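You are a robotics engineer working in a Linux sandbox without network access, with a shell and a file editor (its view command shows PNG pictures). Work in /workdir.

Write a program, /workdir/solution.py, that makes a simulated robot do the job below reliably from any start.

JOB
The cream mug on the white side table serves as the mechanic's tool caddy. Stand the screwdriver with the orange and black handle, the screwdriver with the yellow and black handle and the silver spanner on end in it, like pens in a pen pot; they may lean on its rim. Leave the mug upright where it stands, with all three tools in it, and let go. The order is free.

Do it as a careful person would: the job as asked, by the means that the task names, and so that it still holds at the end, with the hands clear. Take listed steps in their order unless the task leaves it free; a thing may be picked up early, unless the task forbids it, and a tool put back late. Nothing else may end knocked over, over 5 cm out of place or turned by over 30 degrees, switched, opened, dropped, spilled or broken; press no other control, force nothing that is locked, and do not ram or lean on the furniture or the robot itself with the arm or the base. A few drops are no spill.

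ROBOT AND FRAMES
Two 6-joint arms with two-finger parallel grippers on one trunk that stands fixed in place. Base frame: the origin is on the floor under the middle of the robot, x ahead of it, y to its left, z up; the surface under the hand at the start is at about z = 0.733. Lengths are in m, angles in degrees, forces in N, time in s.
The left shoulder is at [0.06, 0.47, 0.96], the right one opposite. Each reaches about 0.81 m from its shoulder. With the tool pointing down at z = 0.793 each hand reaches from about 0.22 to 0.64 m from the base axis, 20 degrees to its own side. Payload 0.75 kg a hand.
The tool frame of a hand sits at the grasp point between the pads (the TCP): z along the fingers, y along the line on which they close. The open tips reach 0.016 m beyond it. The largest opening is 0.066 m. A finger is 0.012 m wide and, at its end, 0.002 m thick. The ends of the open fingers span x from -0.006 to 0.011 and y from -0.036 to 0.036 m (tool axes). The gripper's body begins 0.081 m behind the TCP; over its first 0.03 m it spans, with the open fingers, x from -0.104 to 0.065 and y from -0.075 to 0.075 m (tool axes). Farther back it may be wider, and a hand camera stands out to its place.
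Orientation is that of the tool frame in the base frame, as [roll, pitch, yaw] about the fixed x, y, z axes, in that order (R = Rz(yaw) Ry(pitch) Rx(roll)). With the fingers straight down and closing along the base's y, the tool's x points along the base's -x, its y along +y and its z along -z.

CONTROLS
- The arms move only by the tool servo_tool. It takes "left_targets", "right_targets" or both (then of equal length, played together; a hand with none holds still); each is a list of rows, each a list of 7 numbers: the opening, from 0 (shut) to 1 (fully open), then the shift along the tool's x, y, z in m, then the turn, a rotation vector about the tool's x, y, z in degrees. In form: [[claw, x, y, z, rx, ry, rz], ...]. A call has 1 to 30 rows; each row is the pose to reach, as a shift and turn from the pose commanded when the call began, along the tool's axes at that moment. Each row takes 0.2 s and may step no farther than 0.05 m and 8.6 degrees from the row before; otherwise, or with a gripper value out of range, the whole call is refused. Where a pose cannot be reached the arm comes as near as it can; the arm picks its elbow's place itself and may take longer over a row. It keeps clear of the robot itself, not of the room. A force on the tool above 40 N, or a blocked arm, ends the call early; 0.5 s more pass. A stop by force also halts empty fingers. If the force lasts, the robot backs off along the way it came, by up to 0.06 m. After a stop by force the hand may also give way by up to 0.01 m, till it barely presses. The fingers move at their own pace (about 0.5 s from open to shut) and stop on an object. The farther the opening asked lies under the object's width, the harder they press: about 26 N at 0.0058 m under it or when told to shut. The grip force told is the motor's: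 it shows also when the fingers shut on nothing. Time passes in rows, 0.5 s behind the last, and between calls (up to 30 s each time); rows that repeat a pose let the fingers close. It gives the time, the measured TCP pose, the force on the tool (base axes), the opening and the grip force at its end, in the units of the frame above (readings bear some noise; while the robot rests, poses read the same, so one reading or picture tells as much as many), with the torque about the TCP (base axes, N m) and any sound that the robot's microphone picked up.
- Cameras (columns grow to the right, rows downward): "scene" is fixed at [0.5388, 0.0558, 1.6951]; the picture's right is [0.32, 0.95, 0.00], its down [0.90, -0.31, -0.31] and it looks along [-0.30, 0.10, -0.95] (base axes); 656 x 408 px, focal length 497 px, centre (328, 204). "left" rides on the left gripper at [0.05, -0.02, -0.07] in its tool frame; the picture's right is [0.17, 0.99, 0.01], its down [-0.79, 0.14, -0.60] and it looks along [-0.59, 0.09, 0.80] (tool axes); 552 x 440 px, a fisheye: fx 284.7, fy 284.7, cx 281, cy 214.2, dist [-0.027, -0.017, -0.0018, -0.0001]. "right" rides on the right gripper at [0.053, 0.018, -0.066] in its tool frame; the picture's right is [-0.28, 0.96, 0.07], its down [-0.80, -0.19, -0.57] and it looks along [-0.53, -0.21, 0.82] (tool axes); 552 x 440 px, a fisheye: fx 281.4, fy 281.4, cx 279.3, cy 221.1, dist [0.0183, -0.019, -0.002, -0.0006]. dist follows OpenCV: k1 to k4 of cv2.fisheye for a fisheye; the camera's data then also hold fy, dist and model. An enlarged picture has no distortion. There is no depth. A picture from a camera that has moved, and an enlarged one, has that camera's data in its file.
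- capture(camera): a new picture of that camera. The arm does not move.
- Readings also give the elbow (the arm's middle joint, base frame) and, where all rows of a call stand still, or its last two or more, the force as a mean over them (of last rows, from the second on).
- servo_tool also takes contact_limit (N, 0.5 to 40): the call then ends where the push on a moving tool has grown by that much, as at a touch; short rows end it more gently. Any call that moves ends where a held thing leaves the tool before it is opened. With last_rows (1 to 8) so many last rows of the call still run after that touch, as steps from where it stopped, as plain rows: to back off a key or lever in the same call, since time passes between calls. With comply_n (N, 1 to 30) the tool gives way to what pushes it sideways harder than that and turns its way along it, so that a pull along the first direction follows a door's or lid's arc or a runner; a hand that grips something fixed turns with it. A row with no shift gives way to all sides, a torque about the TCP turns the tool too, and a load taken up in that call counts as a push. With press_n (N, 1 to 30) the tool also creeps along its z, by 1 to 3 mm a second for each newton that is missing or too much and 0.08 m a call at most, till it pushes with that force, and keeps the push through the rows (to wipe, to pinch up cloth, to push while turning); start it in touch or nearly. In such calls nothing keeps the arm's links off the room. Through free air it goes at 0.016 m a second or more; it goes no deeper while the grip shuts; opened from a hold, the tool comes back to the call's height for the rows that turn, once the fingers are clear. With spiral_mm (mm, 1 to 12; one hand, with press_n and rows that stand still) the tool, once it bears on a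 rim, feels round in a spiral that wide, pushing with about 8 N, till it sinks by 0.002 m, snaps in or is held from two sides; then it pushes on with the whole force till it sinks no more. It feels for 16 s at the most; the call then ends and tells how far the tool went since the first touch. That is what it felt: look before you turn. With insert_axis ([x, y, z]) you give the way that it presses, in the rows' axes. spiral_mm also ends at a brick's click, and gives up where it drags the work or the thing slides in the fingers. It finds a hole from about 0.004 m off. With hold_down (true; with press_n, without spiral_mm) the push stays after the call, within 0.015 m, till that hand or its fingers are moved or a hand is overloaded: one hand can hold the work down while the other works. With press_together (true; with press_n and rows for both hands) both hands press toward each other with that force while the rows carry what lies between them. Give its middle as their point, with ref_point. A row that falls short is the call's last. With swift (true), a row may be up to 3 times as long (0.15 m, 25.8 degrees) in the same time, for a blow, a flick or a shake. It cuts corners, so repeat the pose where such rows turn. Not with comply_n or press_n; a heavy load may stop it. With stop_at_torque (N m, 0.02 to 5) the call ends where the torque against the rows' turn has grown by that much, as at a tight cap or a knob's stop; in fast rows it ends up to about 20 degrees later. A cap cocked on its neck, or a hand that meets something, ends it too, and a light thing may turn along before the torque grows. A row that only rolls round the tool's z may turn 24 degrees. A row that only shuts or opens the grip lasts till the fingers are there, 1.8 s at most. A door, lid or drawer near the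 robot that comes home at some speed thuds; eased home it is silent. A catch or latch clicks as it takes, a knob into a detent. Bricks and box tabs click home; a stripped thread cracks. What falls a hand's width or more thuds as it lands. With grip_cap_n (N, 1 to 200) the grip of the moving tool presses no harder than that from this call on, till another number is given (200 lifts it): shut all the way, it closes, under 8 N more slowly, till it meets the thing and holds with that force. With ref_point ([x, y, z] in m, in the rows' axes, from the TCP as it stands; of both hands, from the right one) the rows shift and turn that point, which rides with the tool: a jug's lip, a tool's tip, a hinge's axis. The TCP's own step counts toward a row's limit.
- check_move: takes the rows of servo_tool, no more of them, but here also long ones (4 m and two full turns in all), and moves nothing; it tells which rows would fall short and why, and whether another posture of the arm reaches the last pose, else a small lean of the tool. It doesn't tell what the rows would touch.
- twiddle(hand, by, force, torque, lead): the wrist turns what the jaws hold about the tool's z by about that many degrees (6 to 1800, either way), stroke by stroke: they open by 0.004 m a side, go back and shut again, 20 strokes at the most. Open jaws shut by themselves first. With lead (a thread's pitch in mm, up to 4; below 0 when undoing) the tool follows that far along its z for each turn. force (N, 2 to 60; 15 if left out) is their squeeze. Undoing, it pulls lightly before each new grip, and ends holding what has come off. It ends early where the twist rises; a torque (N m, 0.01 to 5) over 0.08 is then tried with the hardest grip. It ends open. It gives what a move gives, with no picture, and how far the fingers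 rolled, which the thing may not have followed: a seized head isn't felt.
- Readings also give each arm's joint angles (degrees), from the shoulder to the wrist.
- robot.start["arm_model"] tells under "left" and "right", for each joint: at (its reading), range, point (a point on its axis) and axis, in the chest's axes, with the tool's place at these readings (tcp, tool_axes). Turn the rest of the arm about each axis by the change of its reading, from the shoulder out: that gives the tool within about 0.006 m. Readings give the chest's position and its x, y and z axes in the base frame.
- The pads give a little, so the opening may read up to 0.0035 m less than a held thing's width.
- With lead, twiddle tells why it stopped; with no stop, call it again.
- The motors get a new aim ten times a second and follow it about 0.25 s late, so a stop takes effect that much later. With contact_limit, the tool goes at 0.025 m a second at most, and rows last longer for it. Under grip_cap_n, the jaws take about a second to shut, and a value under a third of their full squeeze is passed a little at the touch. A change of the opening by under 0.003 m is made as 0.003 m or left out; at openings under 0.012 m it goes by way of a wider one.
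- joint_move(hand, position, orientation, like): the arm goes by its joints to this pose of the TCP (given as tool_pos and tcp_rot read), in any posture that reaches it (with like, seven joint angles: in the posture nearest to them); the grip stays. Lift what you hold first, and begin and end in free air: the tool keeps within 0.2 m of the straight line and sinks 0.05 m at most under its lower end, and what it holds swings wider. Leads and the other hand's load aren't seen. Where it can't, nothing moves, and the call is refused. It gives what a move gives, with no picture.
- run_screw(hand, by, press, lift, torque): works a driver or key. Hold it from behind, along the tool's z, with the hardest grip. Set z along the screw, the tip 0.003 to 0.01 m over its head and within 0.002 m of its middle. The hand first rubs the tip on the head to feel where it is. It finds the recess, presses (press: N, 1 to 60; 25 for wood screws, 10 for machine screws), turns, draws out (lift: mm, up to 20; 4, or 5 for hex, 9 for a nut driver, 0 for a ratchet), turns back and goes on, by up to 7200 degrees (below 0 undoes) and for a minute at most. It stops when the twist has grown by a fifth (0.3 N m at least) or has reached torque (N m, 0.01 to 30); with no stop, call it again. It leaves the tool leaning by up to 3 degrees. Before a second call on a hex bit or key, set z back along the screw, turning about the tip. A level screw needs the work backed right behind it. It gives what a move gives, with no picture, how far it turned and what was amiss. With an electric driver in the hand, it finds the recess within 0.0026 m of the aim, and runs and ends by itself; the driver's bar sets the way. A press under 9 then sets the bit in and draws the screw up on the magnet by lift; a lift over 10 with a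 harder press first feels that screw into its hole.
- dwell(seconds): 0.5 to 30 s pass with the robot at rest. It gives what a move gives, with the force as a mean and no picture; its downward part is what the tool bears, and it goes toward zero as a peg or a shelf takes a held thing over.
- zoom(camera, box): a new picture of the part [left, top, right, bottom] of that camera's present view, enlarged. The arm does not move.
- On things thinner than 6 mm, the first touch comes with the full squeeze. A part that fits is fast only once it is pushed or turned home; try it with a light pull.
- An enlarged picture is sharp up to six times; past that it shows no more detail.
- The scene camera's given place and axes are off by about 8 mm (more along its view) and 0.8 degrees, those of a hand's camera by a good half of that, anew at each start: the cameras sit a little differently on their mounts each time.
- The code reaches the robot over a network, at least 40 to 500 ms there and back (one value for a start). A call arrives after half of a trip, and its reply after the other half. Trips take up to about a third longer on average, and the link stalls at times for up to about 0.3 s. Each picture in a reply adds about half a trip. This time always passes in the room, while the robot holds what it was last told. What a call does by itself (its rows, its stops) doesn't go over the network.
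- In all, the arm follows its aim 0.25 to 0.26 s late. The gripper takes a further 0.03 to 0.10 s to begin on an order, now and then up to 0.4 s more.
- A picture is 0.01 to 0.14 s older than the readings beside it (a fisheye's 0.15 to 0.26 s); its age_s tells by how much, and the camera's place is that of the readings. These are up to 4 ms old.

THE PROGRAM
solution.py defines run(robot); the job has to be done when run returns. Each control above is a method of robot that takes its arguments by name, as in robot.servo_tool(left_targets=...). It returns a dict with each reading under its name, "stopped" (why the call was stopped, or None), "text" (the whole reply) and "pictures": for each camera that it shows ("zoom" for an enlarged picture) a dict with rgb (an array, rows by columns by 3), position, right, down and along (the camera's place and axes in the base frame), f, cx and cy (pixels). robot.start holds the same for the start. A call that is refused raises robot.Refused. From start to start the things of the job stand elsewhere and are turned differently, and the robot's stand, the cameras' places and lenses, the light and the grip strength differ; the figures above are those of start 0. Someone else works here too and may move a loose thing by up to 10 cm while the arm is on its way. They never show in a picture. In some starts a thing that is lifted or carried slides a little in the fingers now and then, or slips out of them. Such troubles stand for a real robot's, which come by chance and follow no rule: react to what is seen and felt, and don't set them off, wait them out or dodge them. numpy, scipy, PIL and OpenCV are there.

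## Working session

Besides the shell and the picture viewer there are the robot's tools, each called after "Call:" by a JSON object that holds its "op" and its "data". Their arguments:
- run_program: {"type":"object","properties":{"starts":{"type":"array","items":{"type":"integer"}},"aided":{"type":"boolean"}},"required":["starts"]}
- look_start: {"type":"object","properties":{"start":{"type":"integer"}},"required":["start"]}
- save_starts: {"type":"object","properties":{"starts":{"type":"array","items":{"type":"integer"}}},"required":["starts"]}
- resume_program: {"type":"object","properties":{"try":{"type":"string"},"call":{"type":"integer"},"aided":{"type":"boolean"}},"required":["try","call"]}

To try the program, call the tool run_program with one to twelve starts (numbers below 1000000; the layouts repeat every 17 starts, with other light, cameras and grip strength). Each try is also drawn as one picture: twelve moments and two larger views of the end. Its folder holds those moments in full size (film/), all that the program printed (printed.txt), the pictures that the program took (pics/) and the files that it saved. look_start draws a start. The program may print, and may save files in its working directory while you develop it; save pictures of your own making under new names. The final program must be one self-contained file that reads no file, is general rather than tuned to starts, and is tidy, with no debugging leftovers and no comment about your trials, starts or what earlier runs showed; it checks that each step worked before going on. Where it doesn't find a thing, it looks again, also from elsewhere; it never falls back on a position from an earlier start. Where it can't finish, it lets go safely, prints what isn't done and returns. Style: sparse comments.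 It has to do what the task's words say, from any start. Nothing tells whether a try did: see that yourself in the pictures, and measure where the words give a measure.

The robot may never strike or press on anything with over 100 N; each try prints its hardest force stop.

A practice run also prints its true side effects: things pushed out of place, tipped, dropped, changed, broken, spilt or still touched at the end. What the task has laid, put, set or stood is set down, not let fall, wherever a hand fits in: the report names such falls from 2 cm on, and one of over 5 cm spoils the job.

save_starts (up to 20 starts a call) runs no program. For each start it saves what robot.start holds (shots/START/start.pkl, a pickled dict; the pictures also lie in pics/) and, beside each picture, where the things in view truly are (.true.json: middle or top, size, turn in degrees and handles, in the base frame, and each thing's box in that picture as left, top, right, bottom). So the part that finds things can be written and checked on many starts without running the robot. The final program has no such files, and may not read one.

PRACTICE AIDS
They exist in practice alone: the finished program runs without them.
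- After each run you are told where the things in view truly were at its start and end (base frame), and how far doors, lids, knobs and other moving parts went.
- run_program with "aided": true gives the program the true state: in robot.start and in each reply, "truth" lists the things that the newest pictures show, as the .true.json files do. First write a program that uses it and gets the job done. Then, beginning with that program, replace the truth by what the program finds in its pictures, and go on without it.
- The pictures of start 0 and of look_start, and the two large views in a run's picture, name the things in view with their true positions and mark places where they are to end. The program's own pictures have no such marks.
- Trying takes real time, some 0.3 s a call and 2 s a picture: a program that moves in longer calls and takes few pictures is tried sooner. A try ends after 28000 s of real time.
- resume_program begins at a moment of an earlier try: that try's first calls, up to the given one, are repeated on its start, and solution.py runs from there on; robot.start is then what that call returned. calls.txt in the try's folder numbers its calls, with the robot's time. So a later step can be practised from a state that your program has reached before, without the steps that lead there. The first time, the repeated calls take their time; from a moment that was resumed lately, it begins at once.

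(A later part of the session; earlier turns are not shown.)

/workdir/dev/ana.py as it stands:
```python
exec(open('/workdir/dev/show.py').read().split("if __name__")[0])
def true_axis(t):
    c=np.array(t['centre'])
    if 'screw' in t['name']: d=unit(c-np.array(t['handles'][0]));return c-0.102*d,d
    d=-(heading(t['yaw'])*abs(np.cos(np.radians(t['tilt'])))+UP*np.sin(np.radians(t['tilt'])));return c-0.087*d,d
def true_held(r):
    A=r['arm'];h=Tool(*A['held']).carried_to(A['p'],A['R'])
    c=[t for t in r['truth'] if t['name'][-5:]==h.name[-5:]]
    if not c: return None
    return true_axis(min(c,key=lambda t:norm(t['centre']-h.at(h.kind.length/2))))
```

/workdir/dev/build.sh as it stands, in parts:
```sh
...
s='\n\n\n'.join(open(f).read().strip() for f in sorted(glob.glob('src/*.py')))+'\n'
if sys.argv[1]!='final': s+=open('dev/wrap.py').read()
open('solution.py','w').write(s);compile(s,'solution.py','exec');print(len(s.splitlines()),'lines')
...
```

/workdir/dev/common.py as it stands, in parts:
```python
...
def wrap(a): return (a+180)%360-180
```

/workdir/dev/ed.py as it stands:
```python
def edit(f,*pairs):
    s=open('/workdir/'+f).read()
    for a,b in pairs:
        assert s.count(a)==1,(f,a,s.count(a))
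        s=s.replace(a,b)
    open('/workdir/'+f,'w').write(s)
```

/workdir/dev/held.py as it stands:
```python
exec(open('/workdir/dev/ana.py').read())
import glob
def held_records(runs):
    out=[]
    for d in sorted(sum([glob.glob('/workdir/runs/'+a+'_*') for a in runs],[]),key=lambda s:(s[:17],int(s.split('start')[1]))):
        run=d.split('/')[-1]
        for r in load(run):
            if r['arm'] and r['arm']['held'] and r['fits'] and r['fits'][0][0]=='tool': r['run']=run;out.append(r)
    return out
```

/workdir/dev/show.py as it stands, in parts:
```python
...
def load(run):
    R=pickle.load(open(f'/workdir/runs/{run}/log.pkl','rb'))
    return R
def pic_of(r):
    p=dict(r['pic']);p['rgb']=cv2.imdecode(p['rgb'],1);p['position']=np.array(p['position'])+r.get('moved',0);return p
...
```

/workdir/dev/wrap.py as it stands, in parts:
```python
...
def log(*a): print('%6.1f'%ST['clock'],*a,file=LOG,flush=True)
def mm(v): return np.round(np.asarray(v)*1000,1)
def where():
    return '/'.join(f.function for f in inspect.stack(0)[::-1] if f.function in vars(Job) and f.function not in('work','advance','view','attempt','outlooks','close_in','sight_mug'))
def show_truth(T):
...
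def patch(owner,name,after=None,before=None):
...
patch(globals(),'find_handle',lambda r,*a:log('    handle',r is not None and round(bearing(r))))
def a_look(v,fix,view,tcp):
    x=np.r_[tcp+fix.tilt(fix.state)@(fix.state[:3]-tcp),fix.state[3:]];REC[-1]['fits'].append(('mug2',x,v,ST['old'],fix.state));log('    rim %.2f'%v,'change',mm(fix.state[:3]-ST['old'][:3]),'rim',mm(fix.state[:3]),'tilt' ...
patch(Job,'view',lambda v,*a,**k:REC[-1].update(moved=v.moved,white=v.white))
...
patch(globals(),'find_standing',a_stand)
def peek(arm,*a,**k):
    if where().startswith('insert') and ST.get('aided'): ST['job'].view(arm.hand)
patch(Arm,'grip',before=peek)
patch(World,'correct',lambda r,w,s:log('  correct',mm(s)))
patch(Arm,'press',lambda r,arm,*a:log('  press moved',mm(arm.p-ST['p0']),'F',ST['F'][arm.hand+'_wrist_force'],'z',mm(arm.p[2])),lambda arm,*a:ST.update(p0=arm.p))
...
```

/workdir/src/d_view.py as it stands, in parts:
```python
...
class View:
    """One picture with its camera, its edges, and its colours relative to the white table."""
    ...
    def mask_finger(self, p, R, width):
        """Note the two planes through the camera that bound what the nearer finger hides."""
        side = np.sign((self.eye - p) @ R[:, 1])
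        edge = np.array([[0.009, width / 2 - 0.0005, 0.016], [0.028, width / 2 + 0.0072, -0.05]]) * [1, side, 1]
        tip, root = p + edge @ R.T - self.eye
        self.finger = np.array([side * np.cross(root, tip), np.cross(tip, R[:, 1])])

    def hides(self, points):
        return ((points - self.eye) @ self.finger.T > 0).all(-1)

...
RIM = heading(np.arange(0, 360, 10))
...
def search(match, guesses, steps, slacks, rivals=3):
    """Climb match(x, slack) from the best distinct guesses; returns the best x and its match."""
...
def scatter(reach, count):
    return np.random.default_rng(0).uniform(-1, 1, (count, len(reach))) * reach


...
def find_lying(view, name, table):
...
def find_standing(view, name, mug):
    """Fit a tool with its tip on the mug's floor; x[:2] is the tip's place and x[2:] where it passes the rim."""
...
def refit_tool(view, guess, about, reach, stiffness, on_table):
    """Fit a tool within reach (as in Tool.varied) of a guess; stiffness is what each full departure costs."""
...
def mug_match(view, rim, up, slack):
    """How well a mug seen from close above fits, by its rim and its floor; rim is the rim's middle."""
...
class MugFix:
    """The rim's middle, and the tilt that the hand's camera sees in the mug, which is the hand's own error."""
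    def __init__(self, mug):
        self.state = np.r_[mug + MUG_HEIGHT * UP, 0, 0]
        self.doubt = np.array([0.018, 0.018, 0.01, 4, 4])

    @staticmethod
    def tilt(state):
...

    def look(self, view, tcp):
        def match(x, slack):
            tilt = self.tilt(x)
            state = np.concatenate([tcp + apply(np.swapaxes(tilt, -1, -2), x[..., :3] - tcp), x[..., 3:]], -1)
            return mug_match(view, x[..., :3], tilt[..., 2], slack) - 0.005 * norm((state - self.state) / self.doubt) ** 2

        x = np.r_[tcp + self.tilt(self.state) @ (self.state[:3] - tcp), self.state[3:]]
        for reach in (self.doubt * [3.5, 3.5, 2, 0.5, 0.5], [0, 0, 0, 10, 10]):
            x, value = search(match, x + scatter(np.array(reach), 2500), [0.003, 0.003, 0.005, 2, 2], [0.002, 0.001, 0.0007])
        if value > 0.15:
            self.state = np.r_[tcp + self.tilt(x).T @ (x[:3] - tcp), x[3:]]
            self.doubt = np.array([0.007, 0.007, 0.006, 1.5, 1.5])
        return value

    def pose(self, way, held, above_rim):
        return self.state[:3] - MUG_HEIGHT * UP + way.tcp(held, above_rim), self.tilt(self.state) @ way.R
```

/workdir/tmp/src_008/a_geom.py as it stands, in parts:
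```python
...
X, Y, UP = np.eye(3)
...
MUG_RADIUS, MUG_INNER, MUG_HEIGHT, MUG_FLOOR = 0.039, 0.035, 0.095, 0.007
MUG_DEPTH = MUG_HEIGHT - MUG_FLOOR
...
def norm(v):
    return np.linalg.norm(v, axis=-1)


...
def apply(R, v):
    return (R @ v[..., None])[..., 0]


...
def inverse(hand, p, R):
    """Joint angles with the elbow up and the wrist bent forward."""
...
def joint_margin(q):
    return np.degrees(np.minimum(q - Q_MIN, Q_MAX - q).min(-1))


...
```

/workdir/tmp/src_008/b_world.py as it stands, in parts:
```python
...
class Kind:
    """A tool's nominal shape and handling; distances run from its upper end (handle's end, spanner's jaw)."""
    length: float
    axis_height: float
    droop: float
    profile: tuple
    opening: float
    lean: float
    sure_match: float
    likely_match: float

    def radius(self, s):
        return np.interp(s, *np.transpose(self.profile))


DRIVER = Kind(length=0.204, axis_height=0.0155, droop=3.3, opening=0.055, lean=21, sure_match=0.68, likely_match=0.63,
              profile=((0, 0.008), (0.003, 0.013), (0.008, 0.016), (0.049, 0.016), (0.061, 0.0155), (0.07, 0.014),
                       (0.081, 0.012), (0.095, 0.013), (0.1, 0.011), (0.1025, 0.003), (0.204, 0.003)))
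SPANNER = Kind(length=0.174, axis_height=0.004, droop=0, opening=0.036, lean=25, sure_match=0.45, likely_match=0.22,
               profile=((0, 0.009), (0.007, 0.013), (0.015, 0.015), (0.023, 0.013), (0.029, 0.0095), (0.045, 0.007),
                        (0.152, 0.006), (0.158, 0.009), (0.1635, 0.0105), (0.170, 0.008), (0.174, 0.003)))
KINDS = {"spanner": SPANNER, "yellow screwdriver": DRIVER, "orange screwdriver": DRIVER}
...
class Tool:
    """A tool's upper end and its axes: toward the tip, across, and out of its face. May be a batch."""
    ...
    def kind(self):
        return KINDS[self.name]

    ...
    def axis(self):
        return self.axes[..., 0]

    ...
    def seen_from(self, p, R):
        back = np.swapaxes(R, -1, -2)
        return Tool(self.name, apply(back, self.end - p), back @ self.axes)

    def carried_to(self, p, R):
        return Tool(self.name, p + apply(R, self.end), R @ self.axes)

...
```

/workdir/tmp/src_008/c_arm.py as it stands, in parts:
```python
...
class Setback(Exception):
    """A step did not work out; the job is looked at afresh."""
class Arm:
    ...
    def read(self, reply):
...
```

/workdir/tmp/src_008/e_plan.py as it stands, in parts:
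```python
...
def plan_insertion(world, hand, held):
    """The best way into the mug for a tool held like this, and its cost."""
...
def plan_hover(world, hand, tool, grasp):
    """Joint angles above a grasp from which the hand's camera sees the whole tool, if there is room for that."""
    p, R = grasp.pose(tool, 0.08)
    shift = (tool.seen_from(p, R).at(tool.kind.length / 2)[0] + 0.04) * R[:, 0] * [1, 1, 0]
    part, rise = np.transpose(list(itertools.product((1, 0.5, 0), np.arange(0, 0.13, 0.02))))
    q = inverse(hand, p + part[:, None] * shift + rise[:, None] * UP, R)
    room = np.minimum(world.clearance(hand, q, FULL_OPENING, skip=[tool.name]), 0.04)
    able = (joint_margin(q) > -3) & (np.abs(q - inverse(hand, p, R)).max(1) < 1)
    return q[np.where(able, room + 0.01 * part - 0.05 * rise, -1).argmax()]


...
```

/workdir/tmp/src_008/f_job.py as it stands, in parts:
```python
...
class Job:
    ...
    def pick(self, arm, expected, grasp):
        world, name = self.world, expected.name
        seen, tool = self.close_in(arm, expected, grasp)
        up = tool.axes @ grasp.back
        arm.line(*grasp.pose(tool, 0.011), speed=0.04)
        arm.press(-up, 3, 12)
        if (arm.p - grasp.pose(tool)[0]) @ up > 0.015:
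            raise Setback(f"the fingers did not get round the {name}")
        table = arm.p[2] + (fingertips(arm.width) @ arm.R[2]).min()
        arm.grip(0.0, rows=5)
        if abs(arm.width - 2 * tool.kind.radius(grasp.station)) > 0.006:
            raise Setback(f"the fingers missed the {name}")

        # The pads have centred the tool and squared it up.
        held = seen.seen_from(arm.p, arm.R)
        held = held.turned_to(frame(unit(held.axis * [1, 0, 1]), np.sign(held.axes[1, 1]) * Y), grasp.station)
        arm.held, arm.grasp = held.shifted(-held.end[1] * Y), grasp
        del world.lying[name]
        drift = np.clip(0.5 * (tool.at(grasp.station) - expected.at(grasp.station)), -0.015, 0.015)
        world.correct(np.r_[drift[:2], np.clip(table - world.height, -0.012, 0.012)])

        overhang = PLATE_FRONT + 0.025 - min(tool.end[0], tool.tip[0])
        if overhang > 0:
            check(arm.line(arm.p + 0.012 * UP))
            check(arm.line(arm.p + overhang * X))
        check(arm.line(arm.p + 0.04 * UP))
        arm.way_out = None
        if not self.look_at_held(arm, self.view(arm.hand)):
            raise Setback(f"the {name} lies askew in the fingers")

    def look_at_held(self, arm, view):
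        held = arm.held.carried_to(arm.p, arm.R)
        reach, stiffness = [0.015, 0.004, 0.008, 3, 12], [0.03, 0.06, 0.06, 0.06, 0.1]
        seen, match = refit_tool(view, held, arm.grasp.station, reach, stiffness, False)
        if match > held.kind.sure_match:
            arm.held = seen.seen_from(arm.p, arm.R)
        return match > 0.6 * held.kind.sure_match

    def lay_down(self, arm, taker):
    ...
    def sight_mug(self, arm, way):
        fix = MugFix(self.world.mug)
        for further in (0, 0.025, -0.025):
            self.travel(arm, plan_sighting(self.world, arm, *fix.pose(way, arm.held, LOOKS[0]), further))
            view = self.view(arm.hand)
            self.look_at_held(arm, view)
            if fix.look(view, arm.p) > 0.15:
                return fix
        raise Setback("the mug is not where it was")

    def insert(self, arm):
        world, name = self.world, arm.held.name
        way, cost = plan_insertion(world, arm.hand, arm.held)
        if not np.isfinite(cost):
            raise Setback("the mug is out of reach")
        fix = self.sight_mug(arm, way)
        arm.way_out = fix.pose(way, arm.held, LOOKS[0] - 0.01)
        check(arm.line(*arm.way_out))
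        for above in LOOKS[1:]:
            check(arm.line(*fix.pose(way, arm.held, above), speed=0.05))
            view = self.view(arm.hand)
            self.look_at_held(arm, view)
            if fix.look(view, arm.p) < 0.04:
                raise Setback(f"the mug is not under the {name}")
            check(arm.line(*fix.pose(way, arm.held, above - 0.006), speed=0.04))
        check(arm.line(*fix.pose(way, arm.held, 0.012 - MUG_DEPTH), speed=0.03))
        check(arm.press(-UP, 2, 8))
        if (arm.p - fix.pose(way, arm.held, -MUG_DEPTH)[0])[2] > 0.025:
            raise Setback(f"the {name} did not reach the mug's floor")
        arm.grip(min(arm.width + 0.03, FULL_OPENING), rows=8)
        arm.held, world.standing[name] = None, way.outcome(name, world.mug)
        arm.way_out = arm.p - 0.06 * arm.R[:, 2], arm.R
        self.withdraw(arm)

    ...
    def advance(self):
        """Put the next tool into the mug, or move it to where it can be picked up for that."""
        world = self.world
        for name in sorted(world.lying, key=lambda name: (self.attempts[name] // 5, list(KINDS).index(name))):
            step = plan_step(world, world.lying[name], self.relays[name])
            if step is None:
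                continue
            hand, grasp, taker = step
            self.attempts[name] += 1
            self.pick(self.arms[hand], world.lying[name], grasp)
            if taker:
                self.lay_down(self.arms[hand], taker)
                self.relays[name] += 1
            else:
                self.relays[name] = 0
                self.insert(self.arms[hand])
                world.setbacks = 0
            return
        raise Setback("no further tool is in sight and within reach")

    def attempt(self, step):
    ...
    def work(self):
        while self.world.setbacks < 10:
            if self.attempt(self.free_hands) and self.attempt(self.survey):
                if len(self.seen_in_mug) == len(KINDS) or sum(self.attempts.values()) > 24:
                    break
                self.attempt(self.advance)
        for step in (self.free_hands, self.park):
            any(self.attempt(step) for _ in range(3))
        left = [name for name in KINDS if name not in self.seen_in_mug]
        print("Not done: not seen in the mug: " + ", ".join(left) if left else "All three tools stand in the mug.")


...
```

```bash
cd /workdir && python - <<'P'
import sys;sys.path.insert(0,'dev')
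from ed import edit
edit('src/b_world.py',
('''    lean: float
''','''    lean: float
    play: tuple
'''),
('''DRIVER = Kind(length=0.204, axis_height=0.0155, droop=3.3, opening=0.055, lean=21, sure_match=0.68, likely_match=0.63,
''','''DRIVER = Kind(length=0.204, axis_height=0.0155, droop=3.3, opening=0.055, lean=21,
              play=(0.018, 0.006, 0.01, 6, 24), sure_match=0.68, held_match=0.62, likely_match=0.63,
'''),
('''SPANNER = Kind(length=0.174, axis_height=0.004, droop=0, opening=0.036, lean=25, sure_match=0.45, likely_match=0.22,
''','''SPANNER = Kind(length=0.174, axis_height=0.004, droop=0, opening=0.036, lean=25,
               play=(0.018, 0.004, 0.007, 2, 24), sure_match=0.45, held_match=0.48, likely_match=0.22,
'''),
('''    likely_match: float
''','''    held_match: float
    likely_match: float
'''))
edit('src/d_view.py',
('''        self.doubt = np.array([0.018, 0.018, 0.01, 4, 4])
''','''        self.doubt = np.array([0.018, 0.018, 0.01, 4, 4])
        self.found = False
'''),
('''    def look(self, view, tcp):
        def match(x, slack):
            tilt = self.tilt(x)
            state = np.concatenate([tcp + apply(np.swapaxes(tilt, -1, -2), x[..., :3] - tcp), x[..., 3:]], -1)
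            return mug_match(view, x[..., :3], tilt[..., 2], slack) - 0.005 * norm((state - self.state) / self.doubt) ** 2

        x = np.r_[tcp + self.tilt(self.state) @ (self.state[:3] - tcp), self.state[3:]]
        for reach in (self.doubt * [3.5, 3.5, 2, 0.5, 0.5], [0, 0, 0, 10, 10]):
            x, value = search(match, x + scatter(np.array(reach), 2500), [0.003, 0.003, 0.005, 2, 2], [0.002, 0.001, 0.0007])
        if value > 0.15:
            self.state = np.r_[tcp + self.tilt(x).T @ (x[:3] - tcp), x[3:]]
            self.doubt = np.array([0.007, 0.007, 0.006, 1.5, 1.5])
        return value
''','''    def look(self, view, tcp):
        """Refine the fix; returns whether the view bears it out, as far as the fingers let it be seen."""
        def righted(x):
            return np.concatenate([tcp + apply(np.swapaxes(self.tilt(x), -1, -2), x[..., :3] - tcp), x[..., 3:]], -1)

        def match(x, slack):
            departure = norm((righted(x) - self.state) / self.doubt)
            return mug_match(view, x[..., :3], self.tilt(x)[..., 2], slack) - 0.005 * departure ** 2

        expected = tcp + self.tilt(self.state) @ (self.state[:3] - tcp)
        x = np.r_[expected, self.state[3:]]
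        for reach in (self.doubt * [3.5, 3.5, 2, 0.5, 0.5], [0, 0, 0, 10, 10]):
            x, value = search(match, x + scatter(reach, 2500), [0.003, 0.003, 0.005, 2, 2], [0.002, 0.001, 0.0007])
        if value > 0.12:
            self.state, self.doubt, self.found = righted(x), np.array([0.007, 0.007, 0.006, 1.5, 1.5]), True
            return True
        glimpsed = value > 0.04 and norm(x[:3] - expected) < 0.015
        return self.found and (glimpsed or view.hides(expected + MUG_INNER * RIM).mean() > 0.7)

    def off_axis(self, arm):
        """How far the held tool's tip is from the mug's axis."""
        return norm((arm.p + self.tilt(self.state).T @ arm.R @ arm.held.tip - self.state[:3])[:2])
'''))
edit('src/e_plan.py',
('''    able = (joint_margin(q) > -3) & (np.abs(q - inverse(hand, p, R)).max(1) < 1)
    return q[np.where(able, room + 0.01 * part - 0.05 * rise, -1).argmax()]
''','''    margin = np.minimum(joint_margin(q), 20)
    able = (margin > -3) & (np.abs(q - inverse(hand, p, R)).max(1) < 1)
    return q[np.where(able, room + 0.001 * margin + 0.01 * part - 0.05 * rise, -1).argmax()]
'''))
edit('src/f_job.py',
('''        arm.way_out = None
        if not self.look_at_held(arm, self.view(arm.hand)):
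            raise Setback(f"the {name} lies askew in the fingers")

    def look_at_held(self, arm, view):
        held = arm.held.carried_to(arm.p, arm.R)
        reach, stiffness = [0.015, 0.004, 0.008, 3, 12], [0.03, 0.06, 0.06, 0.06, 0.1]
        seen, match = refit_tool(view, held, arm.grasp.station, reach, stiffness, False)
        if match > held.kind.sure_match:
            arm.held = seen.seen_from(arm.p, arm.R)
        return match > 0.6 * held.kind.sure_match
''','''        arm.way_out = None

    def look_at_held(self, arm):
        """See how the tool now lies in the fingers; returns the view."""
        view, held = self.view(arm.hand), arm.held.carried_to(arm.p, arm.R)
        view.mask_finger(arm.p, arm.R, arm.width)
        seen, match = refit_tool(view, held, arm.grasp.station, held.kind.play, [0.03, 0.06, 0.06, 0.06, 0.1], False)
        if match < held.kind.held_match - 0.01 * self.world.setbacks:
            raise Setback(f"the {held.name} lies askew in the fingers")
        arm.held = seen.seen_from(arm.p, arm.R)
        return view
'''),
('''            view = self.view(arm.hand)
            self.look_at_held(arm, view)
            if fix.look(view, arm.p) > 0.15:
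                return fix
''','''            if fix.look(self.look_at_held(arm), arm.p):
                return fix
'''),
('''        way, cost = plan_insertion(world, arm.hand, arm.held)
''','''        self.look_at_held(arm)
        way, cost = plan_insertion(world, arm.hand, arm.held)
'''),
('''            view = self.view(arm.hand)
            self.look_at_held(arm, view)
            if fix.look(view, arm.p) < 0.04:
                raise Setback(f"the mug is not under the {name}")
''','''            if not fix.look(self.look_at_held(arm), arm.p) or (above < 0 and fix.off_axis(arm) > MUG_INNER):
                raise Setback(f"the mug is not under the {name}")
'''),
('''        if (arm.p - fix.pose(way, arm.held, -MUG_DEPTH)[0])[2] > 0.025:
''','''        self.look_at_held(arm)
        if fix.off_axis(arm) > MUG_RADIUS + 0.005 or (arm.p - fix.pose(way, arm.held, -MUG_DEPTH)[0])[2] > 0.025:
'''),
('''        raise Setback("no further tool is in sight and within reach")''','''        raise Setback("no further tool is within reach")'''),
('''        while self.world.setbacks < 10:
            if self.attempt(self.free_hands) and self.attempt(self.survey):
                if len(self.seen_in_mug) == len(KINDS) or sum(self.attempts.values()) > 24:
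                    break
                self.attempt(self.advance)
''','''        vain_searches = 0
        while self.world.setbacks < 10 and vain_searches < 2:
            if self.attempt(self.free_hands) and self.attempt(self.survey):
                if len(self.seen_in_mug) == len(KINDS) or sum(self.attempts.values()) > 24:
                    break
                if self.world.lying:
                    self.attempt(self.advance)
                else:
                    vain_searches += 1
'''))
edit('dev/wrap.py',
('''def a_look(v,fix,view,tcp):
''','''patch(globals(),'search',lambda r,*a,**k:ST.update(val=r[1]))
def a_look(v,fix,view,tcp):
    v=ST['val']
'''),
('''def peek(arm,*a,**k):
    if where().startswith('insert') and ST.get('aided'): ST['job'].view(arm.hand)
patch(Arm,'grip',before=peek)
''','''patch(MugFix,'off_axis',lambda r,*a:log('    off axis',mm(r)))
'''),
("'close_in','sight_mug')","'close_in','sight_mug','look_at_held')"))
P
cat > dev/t_seq.py <<'P'
exec(open('/workdir/dev/held.py').read())
from types import SimpleNamespace as NS
H=held_records(sys.argv[1].split(','));n=0
for k,r in enumerate(H):
    f=r['fits'][0]
    if not (k+1<len(H) and H[k+1]['tag']=='insert' and H[k+1]['i']==r['i']+1 and (k==0 or H[k-1]['i']!=r['i']-1)): continue
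    n+=1
    if n%2!=int(sys.argv[2]): continue
    A=r['arm'];held=Tool(f[1],f[5],f[6]).seen_from(A['p'],A['R']);o=r['run'][9:].rjust(2)+' '+f[1][:3];st=0.047 if held.kind is DRIVER else 0.055
    R=load(r['run']);i=r['i'];fix=MugFix(r['mug'])
    while i==r['i'] or R[i]['tag']=='insert':
        q=R[i];A=q['arm'];v=View(pic_of(q),q['white']);v.mask_finger(A['p'],A['R'],A['width'])
        t,s=refit_tool(v,held.carried_to(A['p'],A['R']),st,held.kind.play,[0.03,0.06,0.06,0.06,0.1],False);held=t.seen_from(A['p'],A['R']);o+=' | %.2f'%s
        if 0<i-r['i']<4: o+=' ' if fix.look(v,A['p']) else 'X'
        pot=[t for t in q['truth'] or [] if t['name']=='rod pot'];th=q['truth'] and true_held(q);L=held.kind.length
        if i-r['i']>1:
            o+=' off%2.0f'%(fix.off_axis(NS(p=A['p'],R=A['R'],held=held))*1e3)
            if pot and th:
                true=th[0]+L*th[1]-(np.array(pot[0]['top'])+MUG_DEPTH*UP)-(L>0.2)*0.01*np.hypot(*th[1][:2])*UP
                e=A['p']+fix.tilt(fix.state).T@A['R']@held.tip-fix.state[:3]-true
                o+=' true%2.0f err%2.0f z%3.0f'%(norm(true[:2])*1e3,norm(e[:2])*1e3,e[2]*1e3)
        i+=1
    print(o)
P
(python dev/t_seq.py 008 0 > tmp/h1.txt & python dev/t_seq.py 008 1 > tmp/h2.txt; wait); cat tmp/h1.txt tmp/h2.txt | sort -k2,2 -k1,1n
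```

```text
 0 ora | 0.77 | 0.79  | 0.79  off 6 true20 err14 z  2 | 0.79  off12 true22 err18 z  4 | 0.67 off19 true25 err15 z  4
 2 ora | 0.74 | 0.76  | 0.77  off13 true18 err14 z -3 | 0.82  off23 true26 err13 z -3 | 0.80 off33 true36 err13 z -4
 3 ora | 0.75 | 0.77  | 0.73  off13 true21 err 9 z -6 | 0.76  off16 true25 err 9 z -6 | 0.78 off19 true28 err 9 z -6
 5 ora | 0.77 | 0.74  | 0.74  off13 true24 err14 z  6 | 0.75  off15 true26 err11 z  2 | 0.81 off19 true31 err14 z  4
 6 ora | 0.77 | 0.73  | 0.72  off11 true20 err10 z -0 | 0.70  off18 true22 err11 z -1 | 0.73 off23 true26 err12 z -1
10 ora | 0.82 | 0.76  | 0.77  off 6 true19 err18 z  1 | 0.77  off 6 true18 err13 z  1 | 0.81 off20 true31 err12 z -1
11 ora | 0.78 | 0.75  | 0.76  off12 true27 err17 z -4 | 0.79  off14 true21 err20 z -3 | 0.74 off22 true29 err16 z -1
12 ora | 0.78 | 0.76  | 0.77  off 9 true23 err14 z -5 | 0.79  off14 true28 err15 z -5 | 0.77 off25 true35 err16 z -4
13 ora | 0.72 | 0.75  | 0.77  off28 true16 err13 z -2 | 0.81  off 5 true21 err16 z -1 | 0.66 off19
14 ora | 0.61 | 0.68  | 0.67  off43 true33 err12 z -3 | 0.60  off56 true46 err12 z -2 | 0.43 off46 true72 err26 z-16
15 ora | 0.74 | 0.74  | 0.71  off 5 true10 err13 z  2 | 0.72  off15 true 9 err10 z -1 | 0.73 off26 true16 err10 z  0
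16 ora | 0.77 | 0.71  | 0.74  off 1 true11 err12 z -3 | 0.74  off10 true12 err13 z -1 | 0.72 off22 true26 err11 z -2
 0 spa | 0.63 | 0.67  | 0.68  off 4 true14 err12 z -0 | 0.67  off 2 true 8 err 7 z  2 | 0.68 off12 true 5 err 9 z  3
 2 spa | 0.65 | 0.57  | 0.61  off 6 true 4 err 3 z -3 | 0.60  off10 true 8 err 3 z -3 | 0.66 off16 true15 err 2 z -5
 3 spa | 0.64 | 0.60  | 0.62  off 1 true 2 err 3 z -1 | 0.67  off 9 true 9 err 0 z -2 | 0.66 off21 true19 err 2 z -1
 5 spa | 0.66 | 0.68  | 0.69  off 3 true 9 err 7 z  5 | 0.69  off10 true 8 err 8 z  7 | 0.71 off12 true12 err 9 z  6
 6 spa | 0.63 | 0.64  | 0.66  off 4 true 2 err 2 z -5 | 0.70  off13 true 9 err 4 z -3 | 0.69 off23 true18 err 5 z -3
10 spa | 0.67 | 0.66  | 0.67  off25 true23 err 3 z  3 | 0.68  off32 true28 err 4 z  2 | 0.67 off34 true29 err 6 z  2
11 spa | 0.66 | 0.63  | 0.65  off 5 true 7 err 3 z -4 | 0.65  off15 true15 err 0 z -2 | 0.66 off18 true20 err 3 z -1
12 spa | 0.63 | 0.65  | 0.62  off 1 true 8 err 9 z  3 | 0.60  off13 true 8 err 8 z -0 | 0.69 off22 true17 err 6 z  0
13 spa | 0.71 | 0.60  | 0.66  off12 true11 err 1 z -1 | 0.62  off15 true15 err 1 z -0 | 0.59 off20 true21 err 3 z  2
14 spa | 0.67 | 0.62  | 0.65  off 8 true 9 err 1 z -4 | 0.68  off13 true12 err 1 z -3 | 0.73 off18 true18 err 1 z -3
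15 spa | 0.68 | 0.68  | 0.70  off 2 true 8 err 8 z  1 | 0.66  off12 true 5 err 8 z  1 | 0.71 off23 true13 err10 z  2
16 spa | 0.70 | 0.67  | 0.64  off 2 true 2 err 2 z -6 | 0.67  off 9 true 9 err 1 z -6 | 0.70 off20 true20 err 0 z -6
 0 yel | 0.82 | 0.73  | 0.77  off 6 true12 err 7 z -4 | 0.79  off13 true24 err12 z -7 | 0.79 off21 true31 err11 z -8
 2 yel | 0.77 | 0.74  | 0.76  off 5 true 7 err12 z -6 | 0.79  off10 true21 err11 z -7 | 0.77 off20 true29 err10 z -7
 3 yel | 0.77 | 0.79  | 0.76  off 9 true 7 err14 z -9 | 0.82  off12 true24 err12 z -7 | 0.81 off20 true32 err12 z -8
 5 yel | 0.81 | 0.78  | 0.77  off 8 true 5 err 7 z  7 | 0.79  off22 true14 err 9 z  4 | 0.82 off22 true15 err 7 z  3
 6 yel | 0.79 | 0.70  | 0.69  off10 true22 err11 z -7 | 0.68  off15 true26 err11 z -6 | 0.72 off21 true30 err11 z -4
10 yel | 0.84 | 0.78  | 0.83  off12 true25 err13 z -3 | 0.85  off15 true28 err14 z -2 | 0.83 off23 true34 err12 z -2
11 yel | 0.82 | 0.83  | 0.83  off11 true23 err13 z -6 | 0.87  off15 true26 err12 z -5 | 0.87 off21 true33 err13 z -4
12 yel | 0.82 | 0.81  | 0.79  off 9 true16 err13 z -6 | 0.78  off14 true25 err12 z -6 | 0.82 off21 true34 err15 z -5
13 yel | 0.80 | 0.75  | 0.77  off 9 true20 err12 z -5 | 0.76  off18 true31 err14 z -6 | 0.77 off20 true38 err18 z -5
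14 yel | 0.77 | 0.71  | 0.72  off10 true19 err10 z -5 | 0.74  off16 true27 err12 z -5 | 0.79 off23 true32 err 9 z -3
15 yel | 0.84 | 0.80  | 0.80  off11 true18 err 9 z -4 | 0.82  off 9 true23 err14 z -4 | 0.83 off14 true27 err13 z -4
16 yel | 0.77 | 0.75  | 0.79  off11 true23 err12 z -4 | 0.81  off15 true26 err12 z -6 | 0.83 off23 true36 err13 z -6
```

```bash
cd /workdir && cat > dev/t_surv.py <<'P'
exec(open('/workdir/dev/ana.py').read())
out={}
for d in sorted(sum([glob.glob('/workdir/runs/'+a+'_*') for a in sys.argv[1].split(',')],[]))[int(sys.argv[2])::2]:
    run=d.split('/')[-1];R=load(run);n=0
    L=open(d+'/log.txt').read().split('  pic ')[1:]
    for r,z in zip(R,R[1:]):
        if z['kind']!='zoom' or r['i']>60: continue
        v=View(pic_of(r),r['white']);zv=View(pic_of(z),z['white']);mug=r['fits'][0][1]
        for name in list(KINDS)[1:]:
            old=[float(l.split()[3]) for l in L[z['i']].splitlines() if name[:6] in l and l.split()[1] in('lying','standing')]
            if not old: continue
            a=find_lying(v,name,mug[2])[1];b=find_standing(zv,name,mug)[1]
            print(run,r['i'],r['cam'],name[:3],old[0],'%.2f'%a,old[1],'%.2f'%b)
P
(python dev/t_surv.py 008 0 > tmp/h1.txt & python dev/t_surv.py 008 1 > tmp/h2.txt; wait); cat tmp/h1.txt tmp/h2.txt > tmp/h.txt; python - <<'P'
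import numpy as np
L=[l.split() for l in open('/workdir/tmp/h.txt')]
A=np.array([l[4:] for l in L if l[2]=='scene'],float)
for n,c in(('lying',0),('standing',2)):
    t=A[:,c]>0.66
    print(n,'true',np.sort(A[t,c])[:6],np.sort(A[t,c+1])[:6],'false',np.sort(A[~t,c])[-6:],np.sort(A[~t,c+1])[-6:])
for l in L:
    if l[2]!='scene' or (l[0].endswith('t14') and int(l[1])>35): print(*l)
P
```

```text
lying true [0.74 0.74 0.75 0.75 0.75 0.75] [0.73 0.73 0.74 0.74 0.75 0.75] false [0.58 0.58 0.59 0.59 0.63 0.63] [0.59 0.6  0.61 0.62 0.64 0.64]
standing true [0.68 0.73 0.74 0.74 0.76 0.77] [0.7  0.73 0.74 0.74 0.77 0.78] false [0.6  0.6  0.6  0.6  0.61 0.62] [0.6  0.6  0.61 0.61 0.62 0.62]
008_start14 36 scene yel 0.5 0.48 0.81 0.81
008_start14 36 scene ora 0.57 0.57 0.58 0.61
008_start14 44 scene yel 0.5 0.49 0.81 0.81
008_start14 44 scene ora 0.57 0.57 0.56 0.55
008_start14 52 scene yel 0.5 0.48 0.81 0.81
008_start14 52 scene ora 0.56 0.56 0.56 0.59
008_start14 60 scene yel 0.5 0.49 0.81 0.81
008_start14 60 scene ora 0.57 0.58 0.58 0.56
```

```bash
cd /workdir && ls && wc -l src/*.py && cat dev/build.sh && cat src/a_geom.py src/b_world.py
```

```text
dev
pics
runs
shots
solution.py
src
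start0
tmp
  106 src/a_geom.py
  175 src/b_world.py
  150 src/c_arm.py
  416 src/d_view.py
  176 src/e_plan.py
  252 src/f_job.py
 1275 total
#!/bin/bash
cd /workdir
python - "$1" <<'P'
import glob,sys
s='\n\n\n'.join(open(f).read().strip() for f in sorted(glob.glob('src/*.py')))+'\n'
if sys.argv[1]!='final': s+=open('dev/wrap.py').read()
open('solution.py','w').write(s);compile(s,'solution.py','exec');print(len(s.splitlines()),'lines')
P
"""Stand two screwdrivers and a spanner on end in the mug."""
import itertools
from dataclasses import dataclass

import cv2
import numpy as np
from scipy.spatial.transform import Rotation

X, Y, UP = np.eye(3)
HANDS = ("left", "right")
SIDE = {"left": 1, "right": -1}
FINGERS_DOWN = np.diag([-1.0, 1, -1])

UPPER_ARM, FOREARM, HAND = np.array([0.05955, 0.0, 0.3]), 0.3, 0.1997
# Tighter than the joints' range: no stretched elbow and no straight wrist.
Q_MIN = np.radians([-130, -80, 36, -170, 16, -171])
Q_MAX = np.radians([130, 64, 165, 170, 121, 171])
PLATE_FRONT, PLATE_TOP = 0.168, 0.835
TABLE_GUESS = 0.733
FULL_OPENING = 0.066

MUG_RADIUS, MUG_INNER, MUG_HEIGHT, MUG_FLOOR = 0.039, 0.035, 0.095, 0.007
MUG_DEPTH = MUG_HEIGHT - MUG_FLOOR


# ---------------------------------------------------------------- geometry

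def norm(v):
    return np.linalg.norm(v, axis=-1)


def unit(v):
    return v / np.maximum(norm(v), 1e-12)[..., None]


def turn(axis, degrees):
    a = np.radians(np.asarray(degrees, float))[..., None, None]
    K = np.cross(np.eye(3), axis)
    return np.eye(3) + np.sin(a) * K + (1 - np.cos(a)) * (K @ K)


def apply(R, v):
    return (R @ v[..., None])[..., 0]


def heading(degrees):
    a = np.radians(degrees)
    return np.stack([np.cos(a), np.sin(a), 0 * a], -1)


def bearing(v):
    return np.degrees(np.arctan2(v[..., 1], v[..., 0]))


def segment_distance(points, a, b):
    t = np.clip((points - a) @ (b - a) / max((b - a) @ (b - a), 1e-12), 0, 1)
    return norm(points - a - t[..., None] * (b - a))


def shoulder(hand):
    return np.array([0.06, 0.47 * SIDE[hand], 0.96])


def forward(hand, q):
    """TCP position, tool axes and elbow for joint angles q (any batch shape)."""
    d = np.degrees(q)
    waist = turn(UP, d[..., 0])
    elbow = shoulder(hand) + waist @ turn(Y, d[..., 1]) @ UPPER_ARM
    fore = waist @ turn(Y, d[..., 1] + d[..., 2])
    R = fore @ turn(UP, d[..., 3]) @ turn(Y, d[..., 4]) @ turn(UP, d[..., 5])
    return elbow + FOREARM * fore[..., 2] + HAND * R[..., 2], R, elbow


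def inverse(hand, p, R):
    """Joint angles with the elbow up and the wrist bent forward."""
    w = p - HAND * R[..., 2] - shoulder(hand)
    upper, crank = norm(UPPER_ARM), np.arctan2(UPPER_ARM[0], UPPER_ARM[2])
    bend = np.arccos(np.clip((norm(w) ** 2 - upper ** 2 - FOREARM ** 2) / (2 * upper * FOREARM), -1, 1))
    waist = np.arctan2(w[..., 1], w[..., 0])
    lift = np.arctan2(norm(w[..., :2]), w[..., 2]) - np.arctan2(FOREARM * np.sin(bend), upper + FOREARM * np.cos(bend))
    fore = turn(UP, np.degrees(waist)) @ turn(Y, np.degrees(lift + bend))
    M = np.swapaxes(fore, -1, -2) @ R
    return np.stack([waist, lift - crank, bend + crank, np.arctan2(M[..., 1, 2], M[..., 0, 2]),
                     np.arccos(np.clip(M[..., 2, 2], -1, 1)), np.arctan2(M[..., 2, 1], -M[..., 2, 0])], -1)


def joint_margin(q):
    return np.degrees(np.minimum(q - Q_MIN, Q_MAX - q).min(-1))


def fingertips(opening):
    return np.array([(x, y * opening / 2, 0.016) for x in (-0.002, 0.008) for y in (1, -1)])


def gripper_balls(hand, opening):
    """Balls (x, y, z, radius) in the tool frame that cover the gripper; the first ten are the fingers."""
    h = opening / 2
    half = [(0.002, h + 0.001, 0.010, 0.006), (0.001, h + 0.003, -0.008, 0.011), (0, h + 0.008, -0.030, 0.018),
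            (0.012, h + 0.014, -0.056, 0.019), (-0.012, h + 0.014, -0.056, 0.019),
            (0.009, 0.060, -0.095, 0.023), (-0.009, 0.060, -0.095, 0.023), (0, 0.025, -0.102, 0.034)]
    balls = [(x, s * y, z, r) for x, y, z, r in half for s in (1, -1)]
    return np.array(balls + [(0.056, -0.015 * SIDE[hand], -0.076, 0.017), (-0.089, 0, -0.121, 0.036),
                             (-0.045, 0, -0.125, 0.024), (0, 0, -0.135, 0.035), (0, 0, -0.17, 0.036),
                             (0, 0, -0.2, 0.04)])


# ---------------------------------------------------------------- the things

@dataclass(frozen=True)
class Kind:
    """A tool's nominal shape and handling; distances run from its upper end (handle's end, spanner's jaw)."""
    length: float
    axis_height: float
    droop: float
    profile: tuple
    opening: float
    lean: float
    play: tuple
    sure_match: float
    held_match: float
    likely_match: float

    def radius(self, s):
        return np.interp(s, *np.transpose(self.profile))


DRIVER = Kind(length=0.204, axis_height=0.0155, droop=3.3, opening=0.055, lean=21,
              play=(0.018, 0.006, 0.01, 6, 24), sure_match=0.68, held_match=0.62, likely_match=0.63,
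              profile=((0, 0.008), (0.003, 0.013), (0.008, 0.016), (0.049, 0.016), (0.061, 0.0155), (0.07, 0.014),
                       (0.081, 0.012), (0.095, 0.013), (0.1, 0.011), (0.1025, 0.003), (0.204, 0.003)))
SPANNER = Kind(length=0.174, axis_height=0.004, droop=0, opening=0.036, lean=25,
               play=(0.018, 0.004, 0.007, 2, 24), sure_match=0.45, held_match=0.48, likely_match=0.22,
               profile=((0, 0.009), (0.007, 0.013), (0.015, 0.015), (0.023, 0.013), (0.029, 0.0095), (0.045, 0.007),
                        (0.152, 0.006), (0.158, 0.009), (0.1635, 0.0105), (0.170, 0.008), (0.174, 0.003)))
KINDS = {"spanner": SPANNER, "yellow screwdriver": DRIVER, "orange screwdriver": DRIVER}


@dataclass
class Tool:
    """A tool's upper end and its axes: toward the tip, across, and out of its face. May be a batch."""
    name: str
    end: np.ndarray
    axes: np.ndarray

    @property
    def kind(self):
        return KINDS[self.name]

    @property
    def axis(self):
        return self.axes[..., 0]

    @property
    def tip(self):
        return self.at(self.kind.length)

    def at(self, s):
        return self.end + s * self.axis

    def along(self, s):
        return self.end[..., None, :] + np.asarray(s)[:, None] * self.axis[..., None, :]

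    def balls(self, count=17):
        s = np.linspace(0.008, self.kind.length - 0.004, count)
        return self.along(s), self.kind.radius(s)

    def distance(self, points):
        thick = 0.09 if self.kind is DRIVER else 0.02
        return np.minimum(segment_distance(points, self.at(0.012), self.at(thick)) - 0.016,
                          segment_distance(points, self.at(thick), self.tip) - self.kind.radius(0.13))

    def __getitem__(self, i):
        return Tool(self.name, self.end[i], self.axes[i])

    def seen_from(self, p, R):
        back = np.swapaxes(R, -1, -2)
        return Tool(self.name, apply(back, self.end - p), back @ self.axes)

    def carried_to(self, p, R):
        return Tool(self.name, p + apply(R, self.end), R @ self.axes)

    def shifted(self, shift):
        return Tool(self.name, self.end + shift, self.axes)

    def turned_to(self, axes, about):
        return Tool(self.name, self.at(about) - about * axes[..., 0], axes)

    def varied(self, x, about):
        """Shifted by x[:3] along its own axes, then swung by x[3] and pitched by x[4] degrees."""
        axes = self.axes @ turn(UP, x[..., 3]) @ turn(Y, x[..., 4])
        return self.turned_to(axes, about).shifted(apply(self.axes, x[..., :3]))


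def flat_tool(name, middle, yaw, table):
    kind = KINDS[name]
    axes = turn(UP, yaw) @ turn(Y, kind.droop)
    middle = middle[..., :1] * X + middle[..., 1:2] * Y + (table + kind.axis_height) * UP
    return Tool(name, middle - kind.length / 2 * heading(yaw) - 0.045 * axes[..., 0] * UP, axes)


def leaning_tool(name, foot, rest):
    """The tool with its tip at foot that passes through the point rest, face up."""
    axis = unit(foot - rest)
    across = unit(np.cross(UP, axis))
    return Tool(name, foot - KINDS[name].length * axis, np.stack([axis, across, np.cross(axis, across)], -1))


class World:
    """Where the table, the mug and the tools are believed to be."""

    def __init__(self):
        self.height = TABLE_GUESS
        self.overview = None
        self.mug = None
        self.mug_handle = None
        self.lying = {}
        self.standing = {}
        self.scene_error = np.zeros(3)
        self.setbacks = 0
        self.rng = np.random.default_rng(0)

    def correct(self, shift):
        """Move everything by what a hand found the scene camera to be off."""
        self.height += shift[2]
        self.mug = self.mug + shift
        self.scene_error = self.scene_error + shift * [1, 1, 0]
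        self.overview.move(shift)
        for tools in (self.lying, self.standing):
            tools.update({name: tool.shifted(shift) for name, tool in tools.items()})

    def choose(self, costs):
        """The index of the least cost; after repeated setbacks chance has a say, so that a retry differs."""
        return (costs - 0.25 * np.clip(self.setbacks - 1, 0, 4) * self.rng.gumbel(size=len(costs))).argmin()

    def gaps(self, centres, radii, skip=()):
        """Free distance from each ball to the nearest thing."""
        x, z = centres[..., 0], centres[..., 2]
        gap = np.ones(x.shape)
        if "robot" not in skip:
            gap = np.hypot(np.maximum(x - PLATE_FRONT, 0), np.maximum(z - PLATE_TOP, 0))
            for hand in HANDS:
                gap = np.minimum(gap, segment_distance(centres, shoulder(hand), shoulder(hand) - 0.12 * UP) - 0.075)
        if "table" not in skip:
            gap = np.minimum(gap, z - self.height)
        if self.mug is not None and "mug" not in skip:
            out = norm(centres[..., :2] - self.mug[:2]) - MUG_RADIUS
            gap = np.minimum(gap, np.hypot(np.maximum(out, 0), np.maximum(z - self.mug[2] - MUG_HEIGHT, 0)))
            if self.mug_handle is None:
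                gap = np.minimum(gap, np.hypot(out - 0.01, z - self.mug[2] - 0.055) - 0.03)
            else:
                gap = np.minimum(gap, norm(centres - self.mug - 0.049 * self.mug_handle - 0.055 * UP) - 0.03)
        for name, tool in {**self.lying, **self.standing}.items():
            if name not in skip:
                gap = np.minimum(gap, tool.distance(centres))
        return gap - radii

    def room_for(self, places):
        """Free distance round a tool laid at each of these places; 0 where bare table isn't seen all round."""
        name = places.name
        room = self.gaps(*places.balls(7), skip=(name, "table")).min(-1)
        spine = places.along(np.linspace(-0.04, places.kind.length + 0.04, 8))
        ground = np.concatenate([spine + side * places.axes[:, None, :, 1] for side in (-0.05, 0, 0.05)], 1)
        bare = self.overview.colour_at("table", ground, 0.006) > 0.4
        known = self.gaps(ground, 0, skip=("table", "robot")) < 0.03
        return room * (bare | known).all(1)

    def clearance(self, hand, q, opening, held=None, skip=(), on_table=False):
        """Least free distance of the arm, and of what it holds, for each row of joint angles."""
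        p, R, elbow = forward(hand, q)
        balls = gripper_balls(hand, opening)
        if held is not None:
            balls = np.vstack([balls, np.column_stack(held.balls())])
        wrist = p - HAND * R[..., 2]
        forearm = wrist[..., None, :] + np.linspace(0.2, 1, 5)[:, None] * (elbow - wrist)[..., None, :]
        centres = np.concatenate([p[..., None, :] + balls[:, :3] @ np.swapaxes(R, -1, -2), forearm], -2)
        radii = np.r_[balls[:, 3], [0.04] * 5]
        fingers = self.gaps(centres[..., :10, :], radii[:10], (*skip, "table") if on_table else skip)
        return np.minimum(fingers.min(-1), self.gaps(centres[..., 10:, :], radii[10:], skip).min(-1))
```

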